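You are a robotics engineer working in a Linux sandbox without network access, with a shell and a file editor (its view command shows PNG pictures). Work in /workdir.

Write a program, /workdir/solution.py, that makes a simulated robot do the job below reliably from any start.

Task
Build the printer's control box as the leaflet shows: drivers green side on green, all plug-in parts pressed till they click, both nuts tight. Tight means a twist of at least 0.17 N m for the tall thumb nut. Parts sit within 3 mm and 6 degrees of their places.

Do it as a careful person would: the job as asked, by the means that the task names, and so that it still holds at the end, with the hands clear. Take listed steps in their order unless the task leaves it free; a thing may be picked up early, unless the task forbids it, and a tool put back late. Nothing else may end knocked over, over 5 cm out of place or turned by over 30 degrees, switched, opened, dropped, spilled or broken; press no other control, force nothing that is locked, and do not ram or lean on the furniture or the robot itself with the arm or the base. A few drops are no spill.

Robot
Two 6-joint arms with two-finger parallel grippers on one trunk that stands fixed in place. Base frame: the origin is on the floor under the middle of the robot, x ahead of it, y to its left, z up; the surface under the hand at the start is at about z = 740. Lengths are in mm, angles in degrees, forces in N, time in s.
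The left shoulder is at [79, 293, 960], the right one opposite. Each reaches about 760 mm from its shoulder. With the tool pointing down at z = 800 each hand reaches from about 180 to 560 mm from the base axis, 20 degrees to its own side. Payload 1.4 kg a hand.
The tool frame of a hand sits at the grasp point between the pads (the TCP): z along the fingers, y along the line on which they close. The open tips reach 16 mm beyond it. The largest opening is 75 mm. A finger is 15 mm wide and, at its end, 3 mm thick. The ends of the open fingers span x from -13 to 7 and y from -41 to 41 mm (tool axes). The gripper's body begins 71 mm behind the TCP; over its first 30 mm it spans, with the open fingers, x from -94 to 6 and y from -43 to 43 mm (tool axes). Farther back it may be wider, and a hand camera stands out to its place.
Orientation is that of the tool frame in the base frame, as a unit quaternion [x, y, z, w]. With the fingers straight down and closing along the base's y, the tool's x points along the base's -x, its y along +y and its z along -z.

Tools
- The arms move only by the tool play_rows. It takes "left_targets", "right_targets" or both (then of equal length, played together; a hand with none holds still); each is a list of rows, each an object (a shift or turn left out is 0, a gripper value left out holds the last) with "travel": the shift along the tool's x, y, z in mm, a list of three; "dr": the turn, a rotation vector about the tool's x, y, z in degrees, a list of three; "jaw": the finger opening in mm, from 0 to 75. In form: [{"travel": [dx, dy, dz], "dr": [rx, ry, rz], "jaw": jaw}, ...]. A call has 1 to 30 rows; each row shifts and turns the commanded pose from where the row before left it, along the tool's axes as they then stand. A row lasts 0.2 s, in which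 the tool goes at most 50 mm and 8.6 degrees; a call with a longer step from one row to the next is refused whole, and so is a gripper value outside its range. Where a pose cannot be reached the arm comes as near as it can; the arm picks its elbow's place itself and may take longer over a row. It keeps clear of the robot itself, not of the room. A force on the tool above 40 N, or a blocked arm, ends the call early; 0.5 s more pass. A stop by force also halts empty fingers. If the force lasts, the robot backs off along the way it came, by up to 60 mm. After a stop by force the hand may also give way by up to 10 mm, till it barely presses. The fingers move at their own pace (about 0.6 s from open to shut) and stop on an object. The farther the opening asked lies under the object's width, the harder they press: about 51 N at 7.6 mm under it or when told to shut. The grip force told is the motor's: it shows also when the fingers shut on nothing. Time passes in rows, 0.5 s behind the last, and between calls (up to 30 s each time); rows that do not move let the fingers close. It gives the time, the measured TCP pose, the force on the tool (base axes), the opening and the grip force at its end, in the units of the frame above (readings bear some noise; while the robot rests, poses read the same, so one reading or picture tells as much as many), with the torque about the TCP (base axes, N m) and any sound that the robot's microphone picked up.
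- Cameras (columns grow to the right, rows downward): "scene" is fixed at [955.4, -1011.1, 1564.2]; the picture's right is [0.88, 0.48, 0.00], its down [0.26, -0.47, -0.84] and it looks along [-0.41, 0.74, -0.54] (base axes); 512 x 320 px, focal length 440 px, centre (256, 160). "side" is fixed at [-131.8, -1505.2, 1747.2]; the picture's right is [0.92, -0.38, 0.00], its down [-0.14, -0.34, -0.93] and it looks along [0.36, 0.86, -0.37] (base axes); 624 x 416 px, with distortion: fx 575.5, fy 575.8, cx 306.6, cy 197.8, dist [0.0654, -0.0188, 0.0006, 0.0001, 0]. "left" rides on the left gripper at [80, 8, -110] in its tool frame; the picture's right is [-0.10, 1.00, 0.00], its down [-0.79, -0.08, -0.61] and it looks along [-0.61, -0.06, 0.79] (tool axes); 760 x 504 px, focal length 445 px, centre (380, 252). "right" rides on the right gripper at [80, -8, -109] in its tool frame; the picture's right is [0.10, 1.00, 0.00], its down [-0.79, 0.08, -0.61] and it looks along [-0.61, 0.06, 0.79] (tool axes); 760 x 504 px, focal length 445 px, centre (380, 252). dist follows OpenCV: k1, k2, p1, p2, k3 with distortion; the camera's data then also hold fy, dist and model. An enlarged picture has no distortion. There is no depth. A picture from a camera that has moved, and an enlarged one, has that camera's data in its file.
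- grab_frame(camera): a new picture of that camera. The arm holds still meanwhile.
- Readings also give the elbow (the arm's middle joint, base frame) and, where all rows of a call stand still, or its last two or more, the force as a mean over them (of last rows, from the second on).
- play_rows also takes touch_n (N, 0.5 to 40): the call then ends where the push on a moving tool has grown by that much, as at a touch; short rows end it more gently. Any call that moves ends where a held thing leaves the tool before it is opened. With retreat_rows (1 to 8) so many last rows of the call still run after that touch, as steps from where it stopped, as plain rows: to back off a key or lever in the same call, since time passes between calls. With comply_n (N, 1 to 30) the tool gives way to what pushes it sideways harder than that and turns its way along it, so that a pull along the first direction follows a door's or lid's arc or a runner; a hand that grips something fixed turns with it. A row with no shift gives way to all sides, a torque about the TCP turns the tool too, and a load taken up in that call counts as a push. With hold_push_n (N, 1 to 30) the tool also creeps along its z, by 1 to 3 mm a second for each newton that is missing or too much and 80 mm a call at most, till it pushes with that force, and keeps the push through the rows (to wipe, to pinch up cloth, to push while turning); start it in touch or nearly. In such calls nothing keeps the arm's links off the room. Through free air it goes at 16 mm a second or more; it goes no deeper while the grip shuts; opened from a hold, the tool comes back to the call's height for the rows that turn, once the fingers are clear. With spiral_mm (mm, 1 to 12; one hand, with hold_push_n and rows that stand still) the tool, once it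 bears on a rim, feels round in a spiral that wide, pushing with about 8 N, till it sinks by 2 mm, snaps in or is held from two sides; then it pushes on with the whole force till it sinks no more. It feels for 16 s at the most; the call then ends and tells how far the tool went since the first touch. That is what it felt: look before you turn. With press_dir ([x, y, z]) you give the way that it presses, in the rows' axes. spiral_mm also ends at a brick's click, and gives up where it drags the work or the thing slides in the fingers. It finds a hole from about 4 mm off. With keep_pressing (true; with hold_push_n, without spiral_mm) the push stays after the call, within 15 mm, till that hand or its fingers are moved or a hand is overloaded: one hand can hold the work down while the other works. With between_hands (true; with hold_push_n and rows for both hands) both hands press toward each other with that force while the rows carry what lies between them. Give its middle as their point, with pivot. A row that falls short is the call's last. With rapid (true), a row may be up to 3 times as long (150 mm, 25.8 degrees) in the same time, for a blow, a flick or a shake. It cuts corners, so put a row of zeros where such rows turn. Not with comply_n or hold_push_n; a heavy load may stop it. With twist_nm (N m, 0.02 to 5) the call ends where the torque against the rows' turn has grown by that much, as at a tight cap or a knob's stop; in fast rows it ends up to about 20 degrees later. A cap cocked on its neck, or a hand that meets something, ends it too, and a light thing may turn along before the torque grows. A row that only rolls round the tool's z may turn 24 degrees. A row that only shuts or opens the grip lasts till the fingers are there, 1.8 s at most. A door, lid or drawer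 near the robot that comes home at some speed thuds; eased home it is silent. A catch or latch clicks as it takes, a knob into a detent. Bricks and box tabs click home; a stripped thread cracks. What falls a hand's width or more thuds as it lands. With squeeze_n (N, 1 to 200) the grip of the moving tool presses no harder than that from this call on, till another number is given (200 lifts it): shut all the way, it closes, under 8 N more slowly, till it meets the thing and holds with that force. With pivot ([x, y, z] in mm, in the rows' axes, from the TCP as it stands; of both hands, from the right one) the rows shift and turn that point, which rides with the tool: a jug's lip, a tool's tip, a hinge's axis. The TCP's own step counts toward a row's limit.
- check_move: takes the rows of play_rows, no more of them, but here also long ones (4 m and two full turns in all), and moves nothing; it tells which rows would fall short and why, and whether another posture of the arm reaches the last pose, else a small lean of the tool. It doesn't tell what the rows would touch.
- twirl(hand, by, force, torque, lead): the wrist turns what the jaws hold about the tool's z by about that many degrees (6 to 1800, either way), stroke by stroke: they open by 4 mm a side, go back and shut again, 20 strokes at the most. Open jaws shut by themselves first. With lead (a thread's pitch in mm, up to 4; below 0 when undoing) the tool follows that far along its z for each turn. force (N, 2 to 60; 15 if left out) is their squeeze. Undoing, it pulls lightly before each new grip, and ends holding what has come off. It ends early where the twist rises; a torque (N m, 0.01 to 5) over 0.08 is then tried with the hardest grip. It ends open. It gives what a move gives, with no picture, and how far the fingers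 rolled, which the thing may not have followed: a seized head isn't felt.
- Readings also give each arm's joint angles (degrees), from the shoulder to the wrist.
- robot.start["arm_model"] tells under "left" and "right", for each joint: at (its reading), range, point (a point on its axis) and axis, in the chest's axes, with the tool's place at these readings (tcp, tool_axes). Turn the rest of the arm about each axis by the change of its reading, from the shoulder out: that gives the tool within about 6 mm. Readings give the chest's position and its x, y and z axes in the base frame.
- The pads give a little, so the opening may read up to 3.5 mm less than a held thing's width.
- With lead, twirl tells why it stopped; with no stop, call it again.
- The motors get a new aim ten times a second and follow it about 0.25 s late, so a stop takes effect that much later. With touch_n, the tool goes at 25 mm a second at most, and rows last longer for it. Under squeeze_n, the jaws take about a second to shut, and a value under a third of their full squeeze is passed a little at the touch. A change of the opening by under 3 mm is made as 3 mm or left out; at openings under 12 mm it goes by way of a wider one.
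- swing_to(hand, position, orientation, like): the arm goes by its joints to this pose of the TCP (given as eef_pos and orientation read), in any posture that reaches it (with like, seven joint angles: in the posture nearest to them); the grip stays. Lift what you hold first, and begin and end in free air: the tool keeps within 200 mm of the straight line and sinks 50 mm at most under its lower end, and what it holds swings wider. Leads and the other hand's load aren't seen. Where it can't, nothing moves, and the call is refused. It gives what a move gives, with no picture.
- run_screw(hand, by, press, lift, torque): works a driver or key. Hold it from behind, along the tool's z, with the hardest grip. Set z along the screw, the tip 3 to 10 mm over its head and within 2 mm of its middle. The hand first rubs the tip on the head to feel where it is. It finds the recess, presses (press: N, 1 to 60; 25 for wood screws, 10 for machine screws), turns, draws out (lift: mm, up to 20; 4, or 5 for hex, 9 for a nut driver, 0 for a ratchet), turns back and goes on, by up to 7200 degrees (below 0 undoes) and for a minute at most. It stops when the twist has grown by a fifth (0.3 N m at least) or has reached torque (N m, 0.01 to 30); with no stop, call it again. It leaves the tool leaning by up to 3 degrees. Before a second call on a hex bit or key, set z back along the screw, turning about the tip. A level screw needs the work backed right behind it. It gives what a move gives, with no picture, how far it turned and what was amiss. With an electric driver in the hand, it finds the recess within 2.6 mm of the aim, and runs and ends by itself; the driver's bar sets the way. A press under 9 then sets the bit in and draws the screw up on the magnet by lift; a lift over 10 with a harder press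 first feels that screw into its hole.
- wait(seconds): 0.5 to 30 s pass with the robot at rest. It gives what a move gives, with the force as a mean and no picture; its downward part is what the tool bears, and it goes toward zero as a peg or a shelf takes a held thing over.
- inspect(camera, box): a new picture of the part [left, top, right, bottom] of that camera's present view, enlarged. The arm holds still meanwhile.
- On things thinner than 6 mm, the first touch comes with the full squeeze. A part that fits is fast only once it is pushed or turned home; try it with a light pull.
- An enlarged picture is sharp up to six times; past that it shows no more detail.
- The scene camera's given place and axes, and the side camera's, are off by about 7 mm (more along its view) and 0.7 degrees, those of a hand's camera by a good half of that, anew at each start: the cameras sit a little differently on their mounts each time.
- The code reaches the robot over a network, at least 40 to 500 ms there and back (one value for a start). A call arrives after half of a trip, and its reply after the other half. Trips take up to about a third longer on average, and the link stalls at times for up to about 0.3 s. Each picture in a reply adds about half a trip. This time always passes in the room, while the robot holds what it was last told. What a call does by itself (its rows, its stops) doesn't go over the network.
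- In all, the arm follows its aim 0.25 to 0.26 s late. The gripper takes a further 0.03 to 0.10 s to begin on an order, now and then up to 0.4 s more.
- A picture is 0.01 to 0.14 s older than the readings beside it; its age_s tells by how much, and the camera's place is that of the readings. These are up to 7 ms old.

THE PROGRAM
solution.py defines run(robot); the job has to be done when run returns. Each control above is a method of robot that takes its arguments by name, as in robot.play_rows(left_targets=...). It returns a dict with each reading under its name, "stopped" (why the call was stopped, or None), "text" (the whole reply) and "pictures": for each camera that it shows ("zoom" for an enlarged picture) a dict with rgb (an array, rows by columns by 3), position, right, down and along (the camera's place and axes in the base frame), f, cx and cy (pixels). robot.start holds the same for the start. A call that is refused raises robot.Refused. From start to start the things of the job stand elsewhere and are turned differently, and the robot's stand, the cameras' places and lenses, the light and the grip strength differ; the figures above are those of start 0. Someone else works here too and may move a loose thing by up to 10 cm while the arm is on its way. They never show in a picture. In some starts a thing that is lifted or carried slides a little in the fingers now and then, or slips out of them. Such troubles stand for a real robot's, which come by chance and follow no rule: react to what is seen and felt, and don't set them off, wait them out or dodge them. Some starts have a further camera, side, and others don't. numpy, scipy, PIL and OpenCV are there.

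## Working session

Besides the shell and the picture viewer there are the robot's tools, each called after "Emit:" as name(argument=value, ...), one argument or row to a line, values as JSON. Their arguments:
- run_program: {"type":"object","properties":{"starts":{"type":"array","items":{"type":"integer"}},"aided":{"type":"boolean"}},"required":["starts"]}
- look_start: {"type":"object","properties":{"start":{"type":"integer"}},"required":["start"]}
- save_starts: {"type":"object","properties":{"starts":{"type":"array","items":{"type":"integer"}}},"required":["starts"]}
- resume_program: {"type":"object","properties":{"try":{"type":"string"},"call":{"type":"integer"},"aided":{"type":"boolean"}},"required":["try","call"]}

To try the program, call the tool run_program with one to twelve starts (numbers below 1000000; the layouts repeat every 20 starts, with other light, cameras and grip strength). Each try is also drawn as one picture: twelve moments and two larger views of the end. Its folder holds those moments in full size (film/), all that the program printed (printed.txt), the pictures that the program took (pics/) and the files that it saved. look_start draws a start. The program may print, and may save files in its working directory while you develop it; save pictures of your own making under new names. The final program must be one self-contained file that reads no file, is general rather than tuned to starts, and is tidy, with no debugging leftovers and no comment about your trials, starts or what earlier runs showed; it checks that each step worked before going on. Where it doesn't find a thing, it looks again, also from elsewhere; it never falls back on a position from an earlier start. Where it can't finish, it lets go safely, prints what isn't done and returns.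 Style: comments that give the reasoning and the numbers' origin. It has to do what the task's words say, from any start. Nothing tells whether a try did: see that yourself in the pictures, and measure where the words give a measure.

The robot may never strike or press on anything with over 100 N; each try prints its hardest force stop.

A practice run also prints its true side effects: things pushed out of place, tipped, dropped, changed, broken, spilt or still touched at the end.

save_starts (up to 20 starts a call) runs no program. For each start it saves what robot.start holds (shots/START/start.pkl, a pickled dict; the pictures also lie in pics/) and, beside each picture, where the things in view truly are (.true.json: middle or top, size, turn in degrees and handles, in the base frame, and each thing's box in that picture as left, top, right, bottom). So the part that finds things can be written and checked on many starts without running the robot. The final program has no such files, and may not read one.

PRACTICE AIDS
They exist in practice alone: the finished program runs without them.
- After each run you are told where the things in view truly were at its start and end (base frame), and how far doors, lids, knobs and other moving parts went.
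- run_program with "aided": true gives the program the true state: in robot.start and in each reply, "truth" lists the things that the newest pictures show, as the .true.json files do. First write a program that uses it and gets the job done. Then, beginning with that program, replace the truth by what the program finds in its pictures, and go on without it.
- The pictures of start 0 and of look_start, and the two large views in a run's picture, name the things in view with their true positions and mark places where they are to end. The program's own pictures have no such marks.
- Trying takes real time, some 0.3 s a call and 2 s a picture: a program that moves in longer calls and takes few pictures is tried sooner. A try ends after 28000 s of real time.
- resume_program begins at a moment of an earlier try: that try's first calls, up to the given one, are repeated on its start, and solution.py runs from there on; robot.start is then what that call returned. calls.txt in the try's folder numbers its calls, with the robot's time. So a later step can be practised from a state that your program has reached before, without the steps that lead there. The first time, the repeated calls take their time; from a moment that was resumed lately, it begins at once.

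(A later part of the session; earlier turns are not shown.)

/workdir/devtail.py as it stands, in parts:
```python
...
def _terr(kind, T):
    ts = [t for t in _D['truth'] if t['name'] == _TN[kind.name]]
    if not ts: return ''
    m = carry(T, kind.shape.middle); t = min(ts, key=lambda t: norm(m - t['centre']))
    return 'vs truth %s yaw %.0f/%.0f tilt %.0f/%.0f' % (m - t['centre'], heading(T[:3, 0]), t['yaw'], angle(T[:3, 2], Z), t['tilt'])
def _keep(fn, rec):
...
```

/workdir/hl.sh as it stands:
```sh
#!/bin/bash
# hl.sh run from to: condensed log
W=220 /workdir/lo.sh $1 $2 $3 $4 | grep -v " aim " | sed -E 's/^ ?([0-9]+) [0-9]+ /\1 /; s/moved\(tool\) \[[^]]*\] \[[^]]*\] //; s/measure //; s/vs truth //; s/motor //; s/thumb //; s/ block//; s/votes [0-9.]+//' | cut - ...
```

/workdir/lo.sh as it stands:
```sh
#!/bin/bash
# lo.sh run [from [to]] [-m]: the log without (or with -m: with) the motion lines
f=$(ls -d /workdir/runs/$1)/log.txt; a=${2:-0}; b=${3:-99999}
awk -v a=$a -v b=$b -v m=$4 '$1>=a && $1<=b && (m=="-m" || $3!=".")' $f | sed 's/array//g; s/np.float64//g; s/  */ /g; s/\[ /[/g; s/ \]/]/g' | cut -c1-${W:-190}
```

```bash
cd /workdir && g() { echo "== $1"; C=125 ./hl.sh 028_start$1 $2 $3 | grep -vE "checkpoint|identify.*BAD" | sed -E 's/ fuse / /; s/TROUBLE/!!/'; }; g 219 545 700; g 207 870 980 | grep -vE "^(87|88|89|90)[0-9] [lr] "
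```

```text
== 219
549 l OK q0.55 a0.96 n136 [-0.7 -6.2 -3.7] yaw -12/-12 tilt 89/90 
552 l OK q0.53 a0.94 n135 [0.2 -5.7 -3.] yaw -11/-12 tilt 87/90 
555 l OK q0.54 a0.94 n135 [-0.3 -5.7 -3.6] yaw -11/-12 tilt 87/90 
564 holding w19 pad[0.2 4.6 7.9] a-90 finish inf onward 40.0
564 pass 41.3 w5 pad[0.5 0. 0.1] a+150 [443. -20.9 894.1] [-3.1 -56.9 -82.2]
565 !! the slipped in the left hand
569 identify l OK [422.3 -152. 750.4] q0.68 a0.97 n117 low 4 [2.5 -4.5 -1.5] yaw -176/-177 tilt 113/111
569 pick 50.3 right [423.5 -155.5 750.5] w5 pad[0.5 3.1 -1.2] a+146
573 r OK q0.49 a0.92 n136 [0.6 -2.2 -0.1] yaw -177/-177 tilt 111/111 
575 r OK q0.46 a0.80 n136 [0.1 -2.5 0.1] yaw -177/-177 tilt 111/111 
578 r OK q0.37 a0.61 n127 [-2.3 -5. 1.2] yaw -177/-178 tilt 111/111 
585 !! the right hand missed the fuse
589 identify r OK [426.8 -150.6 750.4] q0.68 a0.96 n136 low 5 [6.8 -6.2 -1.2] yaw -8/172 tilt 100/98
589 pick 57.1 left [425.8 -152.2 748.8] w19 pad[-0. 3.7 8.] a+60
594 l OK q0.61 a0.96 n103 [3.3 -6.6 -0.6] yaw 173/172 tilt 99/98 
597 l OK q0.57 a0.95 n97 [0.7 -7.6 0.1] yaw 172/172 tilt 99/98 
600 l OK q0.60 a0.94 n97 [0.9 -8.7 0.] yaw 172/172 tilt 99/98 
606 !! the slipped in the left hand
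610 identify r OK [415.7 -119.8 750.4] q0.70 a0.97 n117 low 2 [4.1 -4.3 -4.5] yaw -92/-92 tilt 92/90
610 pick 53.1 left [421.1 -118.3 744.5] w19 pad[0.1 4.5 8.6] a+45
616 l OK q0.69 a0.95 n80 [5.1 -5.8 -0.] yaw -92/-92 tilt 91/90 
619 l OK q0.46 a0.77 n70 [4.9 -3.4 -0.1] yaw -91/-92 tilt 92/90 
622 l OK q0.60 a0.86 n70 [4.9 -6. -1.7] yaw -103/-92 tilt 78/90 
623 !! the is turned otherwise than it seemed
623 pick 45.0 left [421.9 -120. 747.3] w19 pad[0.1 2.8 9.1] a+45
627 l OK q0.60 a0.96 n98 [5.5 -4.3 -0.9] yaw -92/-92 tilt 89/90 
628 !! the is turned otherwise than it seemed
628 pick 52.4 left [422.5 -118.3 748.1] w19 pad[0.1 4.4 8.7] a+45
632 l OK q0.65 a0.97 n84 [4.5 -4.9 -0.7] yaw -92/-92 tilt 90/90 
635 l OK q0.53 a0.75 n70 [5.5 -3.3 -0.] yaw -92/-92 tilt 90/90 
638 l OK q0.33 a0.80 n70 [5.4 -3.9 -2.7] yaw -92/-92 tilt 90/90 
647 holding w19 pad[0.3 5.6 11.6] a+33 finish inf onward 35.4
647 pass 38.3 w5 pad[-0.7 0. 0.3] a+135 [393.5 -47.1 922.] [63. -75.9 -16.5]
653 r OK q0.51 a0.85 n126 [-0.2 -5.9 3.5] yaw 158/157 tilt 87/86 
654 !! the is turned otherwise than it seemed
658 holding w19 pad[-0.9 6.3 13.6] a+45 finish inf onward 35.4
658 pass 36.4 w5 pad[-0.7 0. 0.3] a+135 [420.8 -7.7 909.3] [78.4 -56.4 -26.]
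663 r OK q0.53 a0.62 n96 [-2.1 -7. 4.6] yaw 124/123 tilt 75/75 
665 r OK q0.46 a0.61 n138 [-0.6 -6.4 5.] yaw 123/123 tilt 76/75 
668 r OK q0.37 a0.52 n124 [-0.8 -6.1 5.2] yaw 123/123 tilt 76/75 
676 !! the right hand missed the fuse
680 holding w19 pad[-0.9 6.4 13.7] a+45 finish inf onward 41.2
680 pass 41.8 w5 pad[0.7 0. 0.3] a+135 [428.3 -77.1 880.4] [-10.8 -86.6 -48.8]
685 r OK q0.49 a0.75 n122 [1.3 -3.1 2.4] yaw -168/-168 tilt 98/98 
688 r OK q0.40 a0.70 n124 [2. -3.8 2.6] yaw -168/-168 tilt 97/98 
690 r OK q0.38 a0.63 n134 [1.2 -3. 2.3] yaw -168/-168 tilt 98/98 
699 holding w5 pad[0.3 -0. 0.6] a+135 finish inf onward 10.3
699 pass 11.8 w19 pad[0. 0. 9.] a+0 [440.5 -52.9 964.2] [1.2 85.8 -51.4]
== 207
882 !! something is in the way beside the fuse
882 pick 58.4 right [349.1 -94.9 741.1] w19 pad[0. -3.2 8.3] a-75
893 !! something is in the way beside the fuse
893 pick 74.0 right [347.6 -96.3 741.4] w19 pad[0. -2.1 8.1] a-90
906 !! something is in the way beside the fuse
906 pick 76.2 right [349.5 -95.2 740.3] w19 pad[0. -3.7 0.8] a+105
910 r OK q0.76 a0.98 n123 [1.3 0.2 -2.6] yaw -112/69 tilt 95/90 
913 r OK q0.35 a0.95 n121 [1.4 -0.3 -3.] yaw -111/69 tilt 94/90 
916 r OK q0.45 a0.95 n110 [1.8 -0.5 -2.5] yaw -111/69 tilt 94/90 
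924 holding w19 pad[-0.2 -6.4 0.5] a+103 finish inf onward 63.9
924 pass 67.0 w19 pad[0. 0.7 8.7] a-45 [427.4 14.7 931.5] [21.4 97.4 -7.]
933 l OK q0.65 a0.97 n117 [5.3 -1.8 -0.5] yaw -5/175 tilt 64/65 
936 l OK q0.62 a0.98 n117 [5.2 -1.7 -0.2] yaw -6/175 tilt 64/65 
939 l OK q0.64 a0.98 n117 [4.1 -3.1 -0.2] yaw -6/175 tilt 64/65 
947 !! the left hand missed the fuse
952 holding w19 pad[-0.2 -6.5 0.9] a+99 finish inf onward 101.0
952 pass 102.1 w19 pad[0.5 0.9 2.9] a+90 [438.4 -73.6 920.5] [35.4 92.3 -15.4]
956 l OK q0.72 a0.95 n110 [3.3 -3.3 -0.8] yaw 159/-21 tilt 171/171 
958 l OK q0.67 a0.93 n116 [2.9 -3.5 -0.7] yaw 159/-21 tilt 171/171 
960 l OK q0.53 a0.90 n115 [2.3 -3.8 -0.1] yaw 159/-21 tilt 171/171 
971 holding w19 pad[7.5 3.8 3.6] a-95 finish inf onward inf
977 !! the could not be turned in the hands
```

```bash
cd /workdir && f() { echo "== $1"; W=260 ./lo.sh 028_start$1 $2 $3 -m | grep -vE "aim |checkpoint" | sed -E "s/, 'press_dir[^}]*//; s/moved\(tool\) \[[^]]*\] \[[^]]*\] //; s/stops so far.*//; s/^ ?([0-9]+) [0-9]+ /\1 /; s/measure //; s/vs truth //" | cut -c1-160; }; f 210 728 733; f 218 1078 1082; n=$(grep -m1 "stops so far" runs/028_start219/log.txt | awk '{print $1}'); f 219 $((n-5)) $((n+1)); f 213 586 589; f 201 97 111; f 201 124 131
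```

```text
== 210
728 . r 1 d [0 0 0] [75.0] at [453.7 -53.5 993.4] F [-2.1 -0.5 -0.9] w 74.8 
728 watch right [132.4 -260.9 305.8]
729 r card OK q0.48 a0.81 n438 [4. 2.2 0.8] yaw 35/36 tilt 0/0 
730 r case OK q0.54 a0.67 n540 [4.2 2.2 2.2] yaw 35/36 tilt 0/0 
731 . l 16 d [-93.3 -194.9 20.7] at [389.7 112.5 892.7] F [-1.5 1.3 -1.2] w 39.8 left hand out of reach, approached as far as the arm can: row 13 (row 13: the a
732 . swing_to l 0 d [0 0 0] {'position': [250.0, 440.0, 970.0], 'orientation': [0, 1, 0, 0], 'like': [-30.891686407174134, 0.17693438347348225, 0.0, 106.697022
732 TROUBLE the left hand does not follow
733 . r 28 d [320.1 93.6 -80.] at [251.7 -444.4 969.7] F [-0.8 1.3 -0.3] w 74.8 
== 218
1078 . r 23 d [431. -392.4 -225.2] at [243. -447.7 977.4] F [-1.2 0.5 -0.5] w 39.9 
1079 . l 4 d [10.3 10.2 -20.3] at [463.2 249.2 808.7] F [0.3 -1.1 0.] w 0.0 
1080 . l 3 d [15.2 16.7 -36.7] at [462.6 248.9 852.] F [0.4 -0.6 0.2] w 0.0 
1081 . l 22 d [-7.9 231.3 -137.] at [248.5 428.8 968.1] F [-1. -1. -0.8] w 0.0 
1081 TROUBLE the right hand was stopped: stopped in row 9 (right hand): the held thing left the tool; the commanded pose is now the measured one
1082 . l 10 d [-34.2 -201. -10.3] at [277. 227.8 979.5] F [-0.3 0. 0.8] w 0.0 
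== 219
485 . l 2 d [-1.1 -0.3 5.7] at [378.6 49.7 958.3] F [-0.7 0.7 0.2] w 29.9 
486 . l 2 d [0.5 -0.1 4.2] at [380.3 46.5 956.1] F [0.2 0.3 0.1] w 29.9 
487 . l 2 d [-1.1 1.1 0.5] at [380.5 46.1 958.8] F [0.5 0.2 -1.1] w 29.9 
488 . l 1 d [0 0 0] [0] {'squeeze_n': 200} at [380.5 46.3 958.7] F [0.2 0.5 0.1] w 27.0 
489 . l 5 d [-1.5 0.1 -45.3] at [354.9 74.6 973.3] F [5.1 -28.3 -0.9] w 26.9 
489 TROUBLE the left hand missed the terminal block
490 . l 23 d [181. 152.6 -225.5] at [343.7 80. 985.8] F [-0.7 0.6 0.] w 37.1 stopped in row 4 (left hand): the force on the tool passed its limit at 56 N (the r
491 . r 4 d [-14. -20.7 -3.1] at [383.4 42.5 964.9] F [-0.7 0.7 -3.6] w 20.6 
== 213
586 . r 3 d [-2. 1.9 20.] at [222. -116.8 775.4] F [-0.7 -0.6 0.1] w 26.4 
587 r fuse OK q0.52 a0.98 n135 [-5.8 -1.2 4.7] yaw -1/-1 tilt 93/90 
588 . r 2 d [0.1 0.5 16.1] at [220.7 -117.3 774.] F [-0.1 -1. 0.9] w 26.4 stopped in row 2 (right hand): the force on the tool passed its limit at 40 N (the rea
589 . r 5 d [-0. -0.9 -45.] at [247.9 -112.7 807.7] F [0.2 1.3 -2.] w 26.4 
589 TROUBLE the right hand was stopped: stopped in row 2 (right hand): the force on the tool passed its limit at 40 N (the readings are from after the stop); th
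589 pick fuse 127.0 left [197.2 -123.2 747.7] w19 pad[0.4 2.4 2.8] a+90
== 201
97 r card OK q0.48 a0.69 n566 [2. 0.9 -1.] yaw -170/-170 tilt 9/8 
98 . r 2 d [-2.8 0.6 19.1] at [553.8 -85.7 800.1] F [0.5 -0.7 1.1] w 28.3 
99 . r 2 d [0.2 -0.8 3.7] at [553.1 -84.6 795.8] F [-2.2 -0.7 0.] w 28.3 
100 r card OK q0.49 a0.72 n527 [1.8 -0.2 -1.7] yaw -170/-170 tilt 9/8 
101 . r 2 d [-1.8 0. 15.1] at [556.2 -86.1 781.1] F [-1. 0.4 0.8] w 28.3 
102 . r 2 d [0.5 -0.8 0.2] at [556.5 -86. 780.5] F [-0.4 0.3 -0.2] w 28.3 
103 r card OK q0.46 a0.71 n488 [2.1 -1.2 -1.6] yaw -171/-170 tilt 9/8 
104 . r 2 d [-0.6 -0.8 4.5] at [555.6 -86.4 776.1] F [0. 0. 0.6] w 28.3 
105 . r 2 d [-0.2 0.8 0.2] at [554.6 -86.7 773.9] F [1.4 0.3 1.5] w 28.3 
106 . r 2 d [-0. 2.1 -1.8] at [556.5 -86. 774.9] F [2.1 0.5 -0.1] w 28.3 
107 . r 2 d [-0.4 0. 2.9] at [557.7 -86.2 774.2] F [0.6 0.4 -0.2] w 28.3 
108 . r 2 d [-0.1 -1.1 2.1] at [557.5 -86. 773.] F [2.6 0.6 4.2] w 28.3 
109 . r 1 d [0 0 0] [0] {'squeeze_n': 200} at [557.6 -86.3 773.] F [2.3 0.5 4.] w 22.1 
110 . r 1 d [0 0 0] [28.1] at [557.4 -85.8 773.5] F [-0.1 0.9 -0.3] w 27.9 
111 . r 5 d [-0.4 -0.4 -45.] at [551.3 -88.3 813.6] F [1. 0.1 -0.4] w 27.9 
111 TROUBLE the right hand missed the card
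== 201
124 . r 2 d [1.2 0.3 1.7] at [555.3 -86. 781.1] F [2.3 0.1 0.3] w 25.0 
125 r card OK q0.57 a0.93 n617 [2.2 0.9 -1.2] yaw -170/-170 tilt 9/8 
126 . r 2 d [1.2 0.9 4.9] at [555.2 -85.9 776.3] F [-0.8 0.4 0.8] w 25.0 
127 . r 2 d [-0.1 0.2 4.3] at [554.8 -85.2 772.9] F [-0.4 -0.4 2.4] w 25.0 
128 . r 2 d [-0.3 -0.5 0.9] at [554.8 -84.9 772.8] F [-1.5 -0.8 2.] w 25.0 
129 . r 1 d [0 0 0] [0] {'squeeze_n': 200} at [555.3 -84.8 773.2] F [-0.2 -2. 6.7] w 22.1 
130 . r 1 d [0 0 0] [28.1] at [556.3 -85.4 774.7] F [-0.3 -0.4 -0.2] w 27.9 
131 . r 5 d [0.4 0.3 -45.] at [550.4 -98.2 810.2] F [1.9 -0.2 -0.1] w 27.9 
131 TROUBLE the right hand missed the card
```

```bash
cd /workdir && grep -E "^ *731 " runs/028_start210/log.txt | cut -c1-600; W=200 ./lo.sh 028_start210 720 745 -m | grep -vE "aim |checkpoint|measure" | cut -c1-140; grep -h "out of reach" runs/028_start*/log.txt | sed -E 's/ +/ /g' | cut -c1-260 | head -20; g() { echo "== $1"; C=125 ./hl.sh 028_start$1 $2 $3 | grep -vE "checkpoint|identify.*BAD" | sed -E 's/TROUBLE/!!/'; }; g 214 490 580;
```

```text
 731   1316    .  l 16 d [ -93.3 -194.9   20.7]   at [389.7 112.5 892.7] F [-1.5  1.3 -1.2] w 39.8  left hand out of reach, approached as far as the arm can: row 13 (row 13: the arm would meet the other arm; short by 9.0 mm and 2.0 degrees)
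 720 1288 . l 2 d [0.8 -1.1 3.1] at [570.9 446.3 800.3] F [0.9 1.1 5.7] w 47.6 
 721 1289 . l 1 d [0 0 0] [0] {'squeeze_n': 200} at [571. 446.3 800.2] F [-0.7 0.1 2.3] w 40.0 
 722 1291 . l 4 d [-5.5 4. -24.1] at [568.3 445.3 817.7] F [-0.2 0.5 -1.5] w 40.0 
 723 1292 . l 5 d [-19.2 14. -86.] at [568.1 445.3 912.8] F [1.5 -0.1 -1.1] w 40.0 
 725 1292 holding w40 pad[0.3 -1.4 44.2] a-17 finish 2.2 onward inf
 726 1302 . l 13 d [144.6 -163.8 -2.] at [379.9 325.4 882.] F [-0.4 -0.4 -1.2] w 39.8 
 727 1309 . r 28 d [-329.2 -63.1 75.5] at [454.7 -53.7 994.3] F [-1.9 0.2 -0.9] w 12.9 
 728 1310 . r 1 d [0 0 0] [75.0] at [453.7 -53.5 993.4] F [-2.1 -0.5 -0.9] w 74.8 
 728 1310 watch right [132.4 -260.9 305.8]
 731 1316 . l 16 d [-93.3 -194.9 20.7] at [389.7 112.5 892.7] F [-1.5 1.3 -1.2] w 39.8 left hand out of reach, approached as far as the arm 
 732 1318 . swing_to l 0 d [0 0 0] {'position': [250.0, 440.0, 970.0], 'orientation': [0, 1, 0, 0], 'like': [-30.891686407174134, 0.17693438
 732 1318 TROUBLE the left hand does not follow
 733 1324 . r 28 d [320.1 93.6 -80.] at [251.7 -444.4 969.7] F [-0.8 1.3 -0.3] w 74.8 
 734 1325 . l 4 d [0.1 0.1 -25.] at [251.1 441.2 993.9] F [-1.3 -0.7 -2.2] w 39.8 
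 735 1326 . l 2 d [-0. -0. 0.] at [251.2 441.1 993.8] F [-0.7 0.5 -1.2] w 39.8 
 736 1326 holding w40 pad[0.3 -1.4 44.3] a-17 finish 2.1 onward inf
 737 1330 . l 10 d [-131.1 -113. 109.8] at [377.6 322.5 883.9] F [-1. -0.5 -1.2] w 39.8 
 738 1336 . r 28 d [-330.8 -66.2 70.3] at [460.3 -55.5 996.5] F [-0.6 -0.5 0.1] w 74.8 
 738 1336 watch right [135.2 -262.5 305.9]
 741 1344 . l 16 d [-93.7 -190.9 25.2] at [387.6 103.5 860.3] F [-0.5 -0.3 -0.7] w 39.8 
 743 1347 . l 3 d [3.6 -1.6 19.4] at [390.8 106. 839.2] F [-0.7 0.2 -0.8] w 39.8 
 745 1349 . l 2 d [0.4 -3.8 7.4] at [389.9 103.4 831.4] F [0.2 0. -1.1] w 39.8 
 731 1316 . l 16 d [ -93.3 -194.9 20.7] at [389.7 112.5 892.7] F [-1.5 1.3 -1.2] w 39.8 left hand out of reach, approached as far as the arm can: row 13 (row 13: the arm would meet the other arm; short by 9.0 mm and 2.0 degrees)
== 214
495 l terminal OK q0.46 a0.87 n219 [3.6 0.2 2.7] yaw 23/23 tilt 118/118 
498 l terminal OK q0.45 a0.81 n239 [4.2 0.9 2.4] yaw 23/23 tilt 118/118 
500 l terminal OK q0.31 a0.55 n238 [4.1 0.5 1.8] yaw 23/23 tilt 118/118 
511 holding w11 pad[-0.8 -0.3 0.2] a+151 finish inf onward 10.3
511 pass 13.0 w22 pad[0. 0. 9.5] a+15 [446.1 68.8 954.6] [11.9 -85.6 -50.3]
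513 !! the terminal has slid in the left hand
516 holding w11 pad[-3.7 -0.3 -2.6] a+117 finish inf onward 10.5
516 pass 11.4 w22 pad[0. 0. 9.5] a+0 [426.7 53.5 906.9] [-6.8 -61.5 -78.6]
524 r terminal OK q0.55 a0.92 n211 [0.4 0.2 4.2] yaw 65/64 tilt 113/112 
525 !! the terminal is turned otherwise than it seemed
531 holding w11 pad[1.5 -0. 1.8] a+152 finish inf onward 13.1
531 pass 17.5 w22 pad[0. 0. 9.5] a+0 [427.7 1.7 996.1] [26.2 -96.5 -1.3]
534 !! the terminal has slid in the left hand
537 holding w11 pad[14.4 0.7 -2.8] a+118 finish inf onward 16.0
537 pass 17.2 w11 pad[0. 0. 9.5] a+0 [409.2 63.4 914.6] [32.5 -85.2 -41.]
546 r terminal OK q0.53 a0.91 n180 [2.2 -1.2 3.] yaw -178/2 tilt 90/93 
547 !! the terminal is turned otherwise than it seemed
552 holding w11 pad[0.5 0.2 0.3] a+151 finish inf onward 10.6
552 pass 14.0 w22 pad[0. 0. 9.5] a+15 [426.3 -79.7 942.6] [8.3 -99.2 -9.4]
554 !! the terminal has slid in the left hand
557 holding w11 pad[9. 0.4 -2.6] a+117 finish inf onward 17.0
557 pass 19.0 w11 pad[0. 0. 9.5] a-15 [446.2 79. 943.5] [48.7 -78.7 -37.9]
562 r terminal OK q0.62 a0.90 n169 [-0.4 2. 4.2] yaw -172/8 tilt 94/97 
563 !! the terminal is turned otherwise than it seemed
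568 holding w11 pad[-0.7 0.1 1.1] a+150 finish inf onward 10.0
568 pass 13.1 w22 pad[0. 0. 9.5] a+0 [416.4 49.6 956.] [-6.7 -88.3 -46.5]
576 r terminal OK q0.53 a0.90 n205 [-0.1 0.9 4.4] yaw 145/-35 tilt 88/88 
578 r terminal OK q0.50 a0.92 n198 [0.6 0.2 4.7] yaw 148/-35 tilt 89/88 
```

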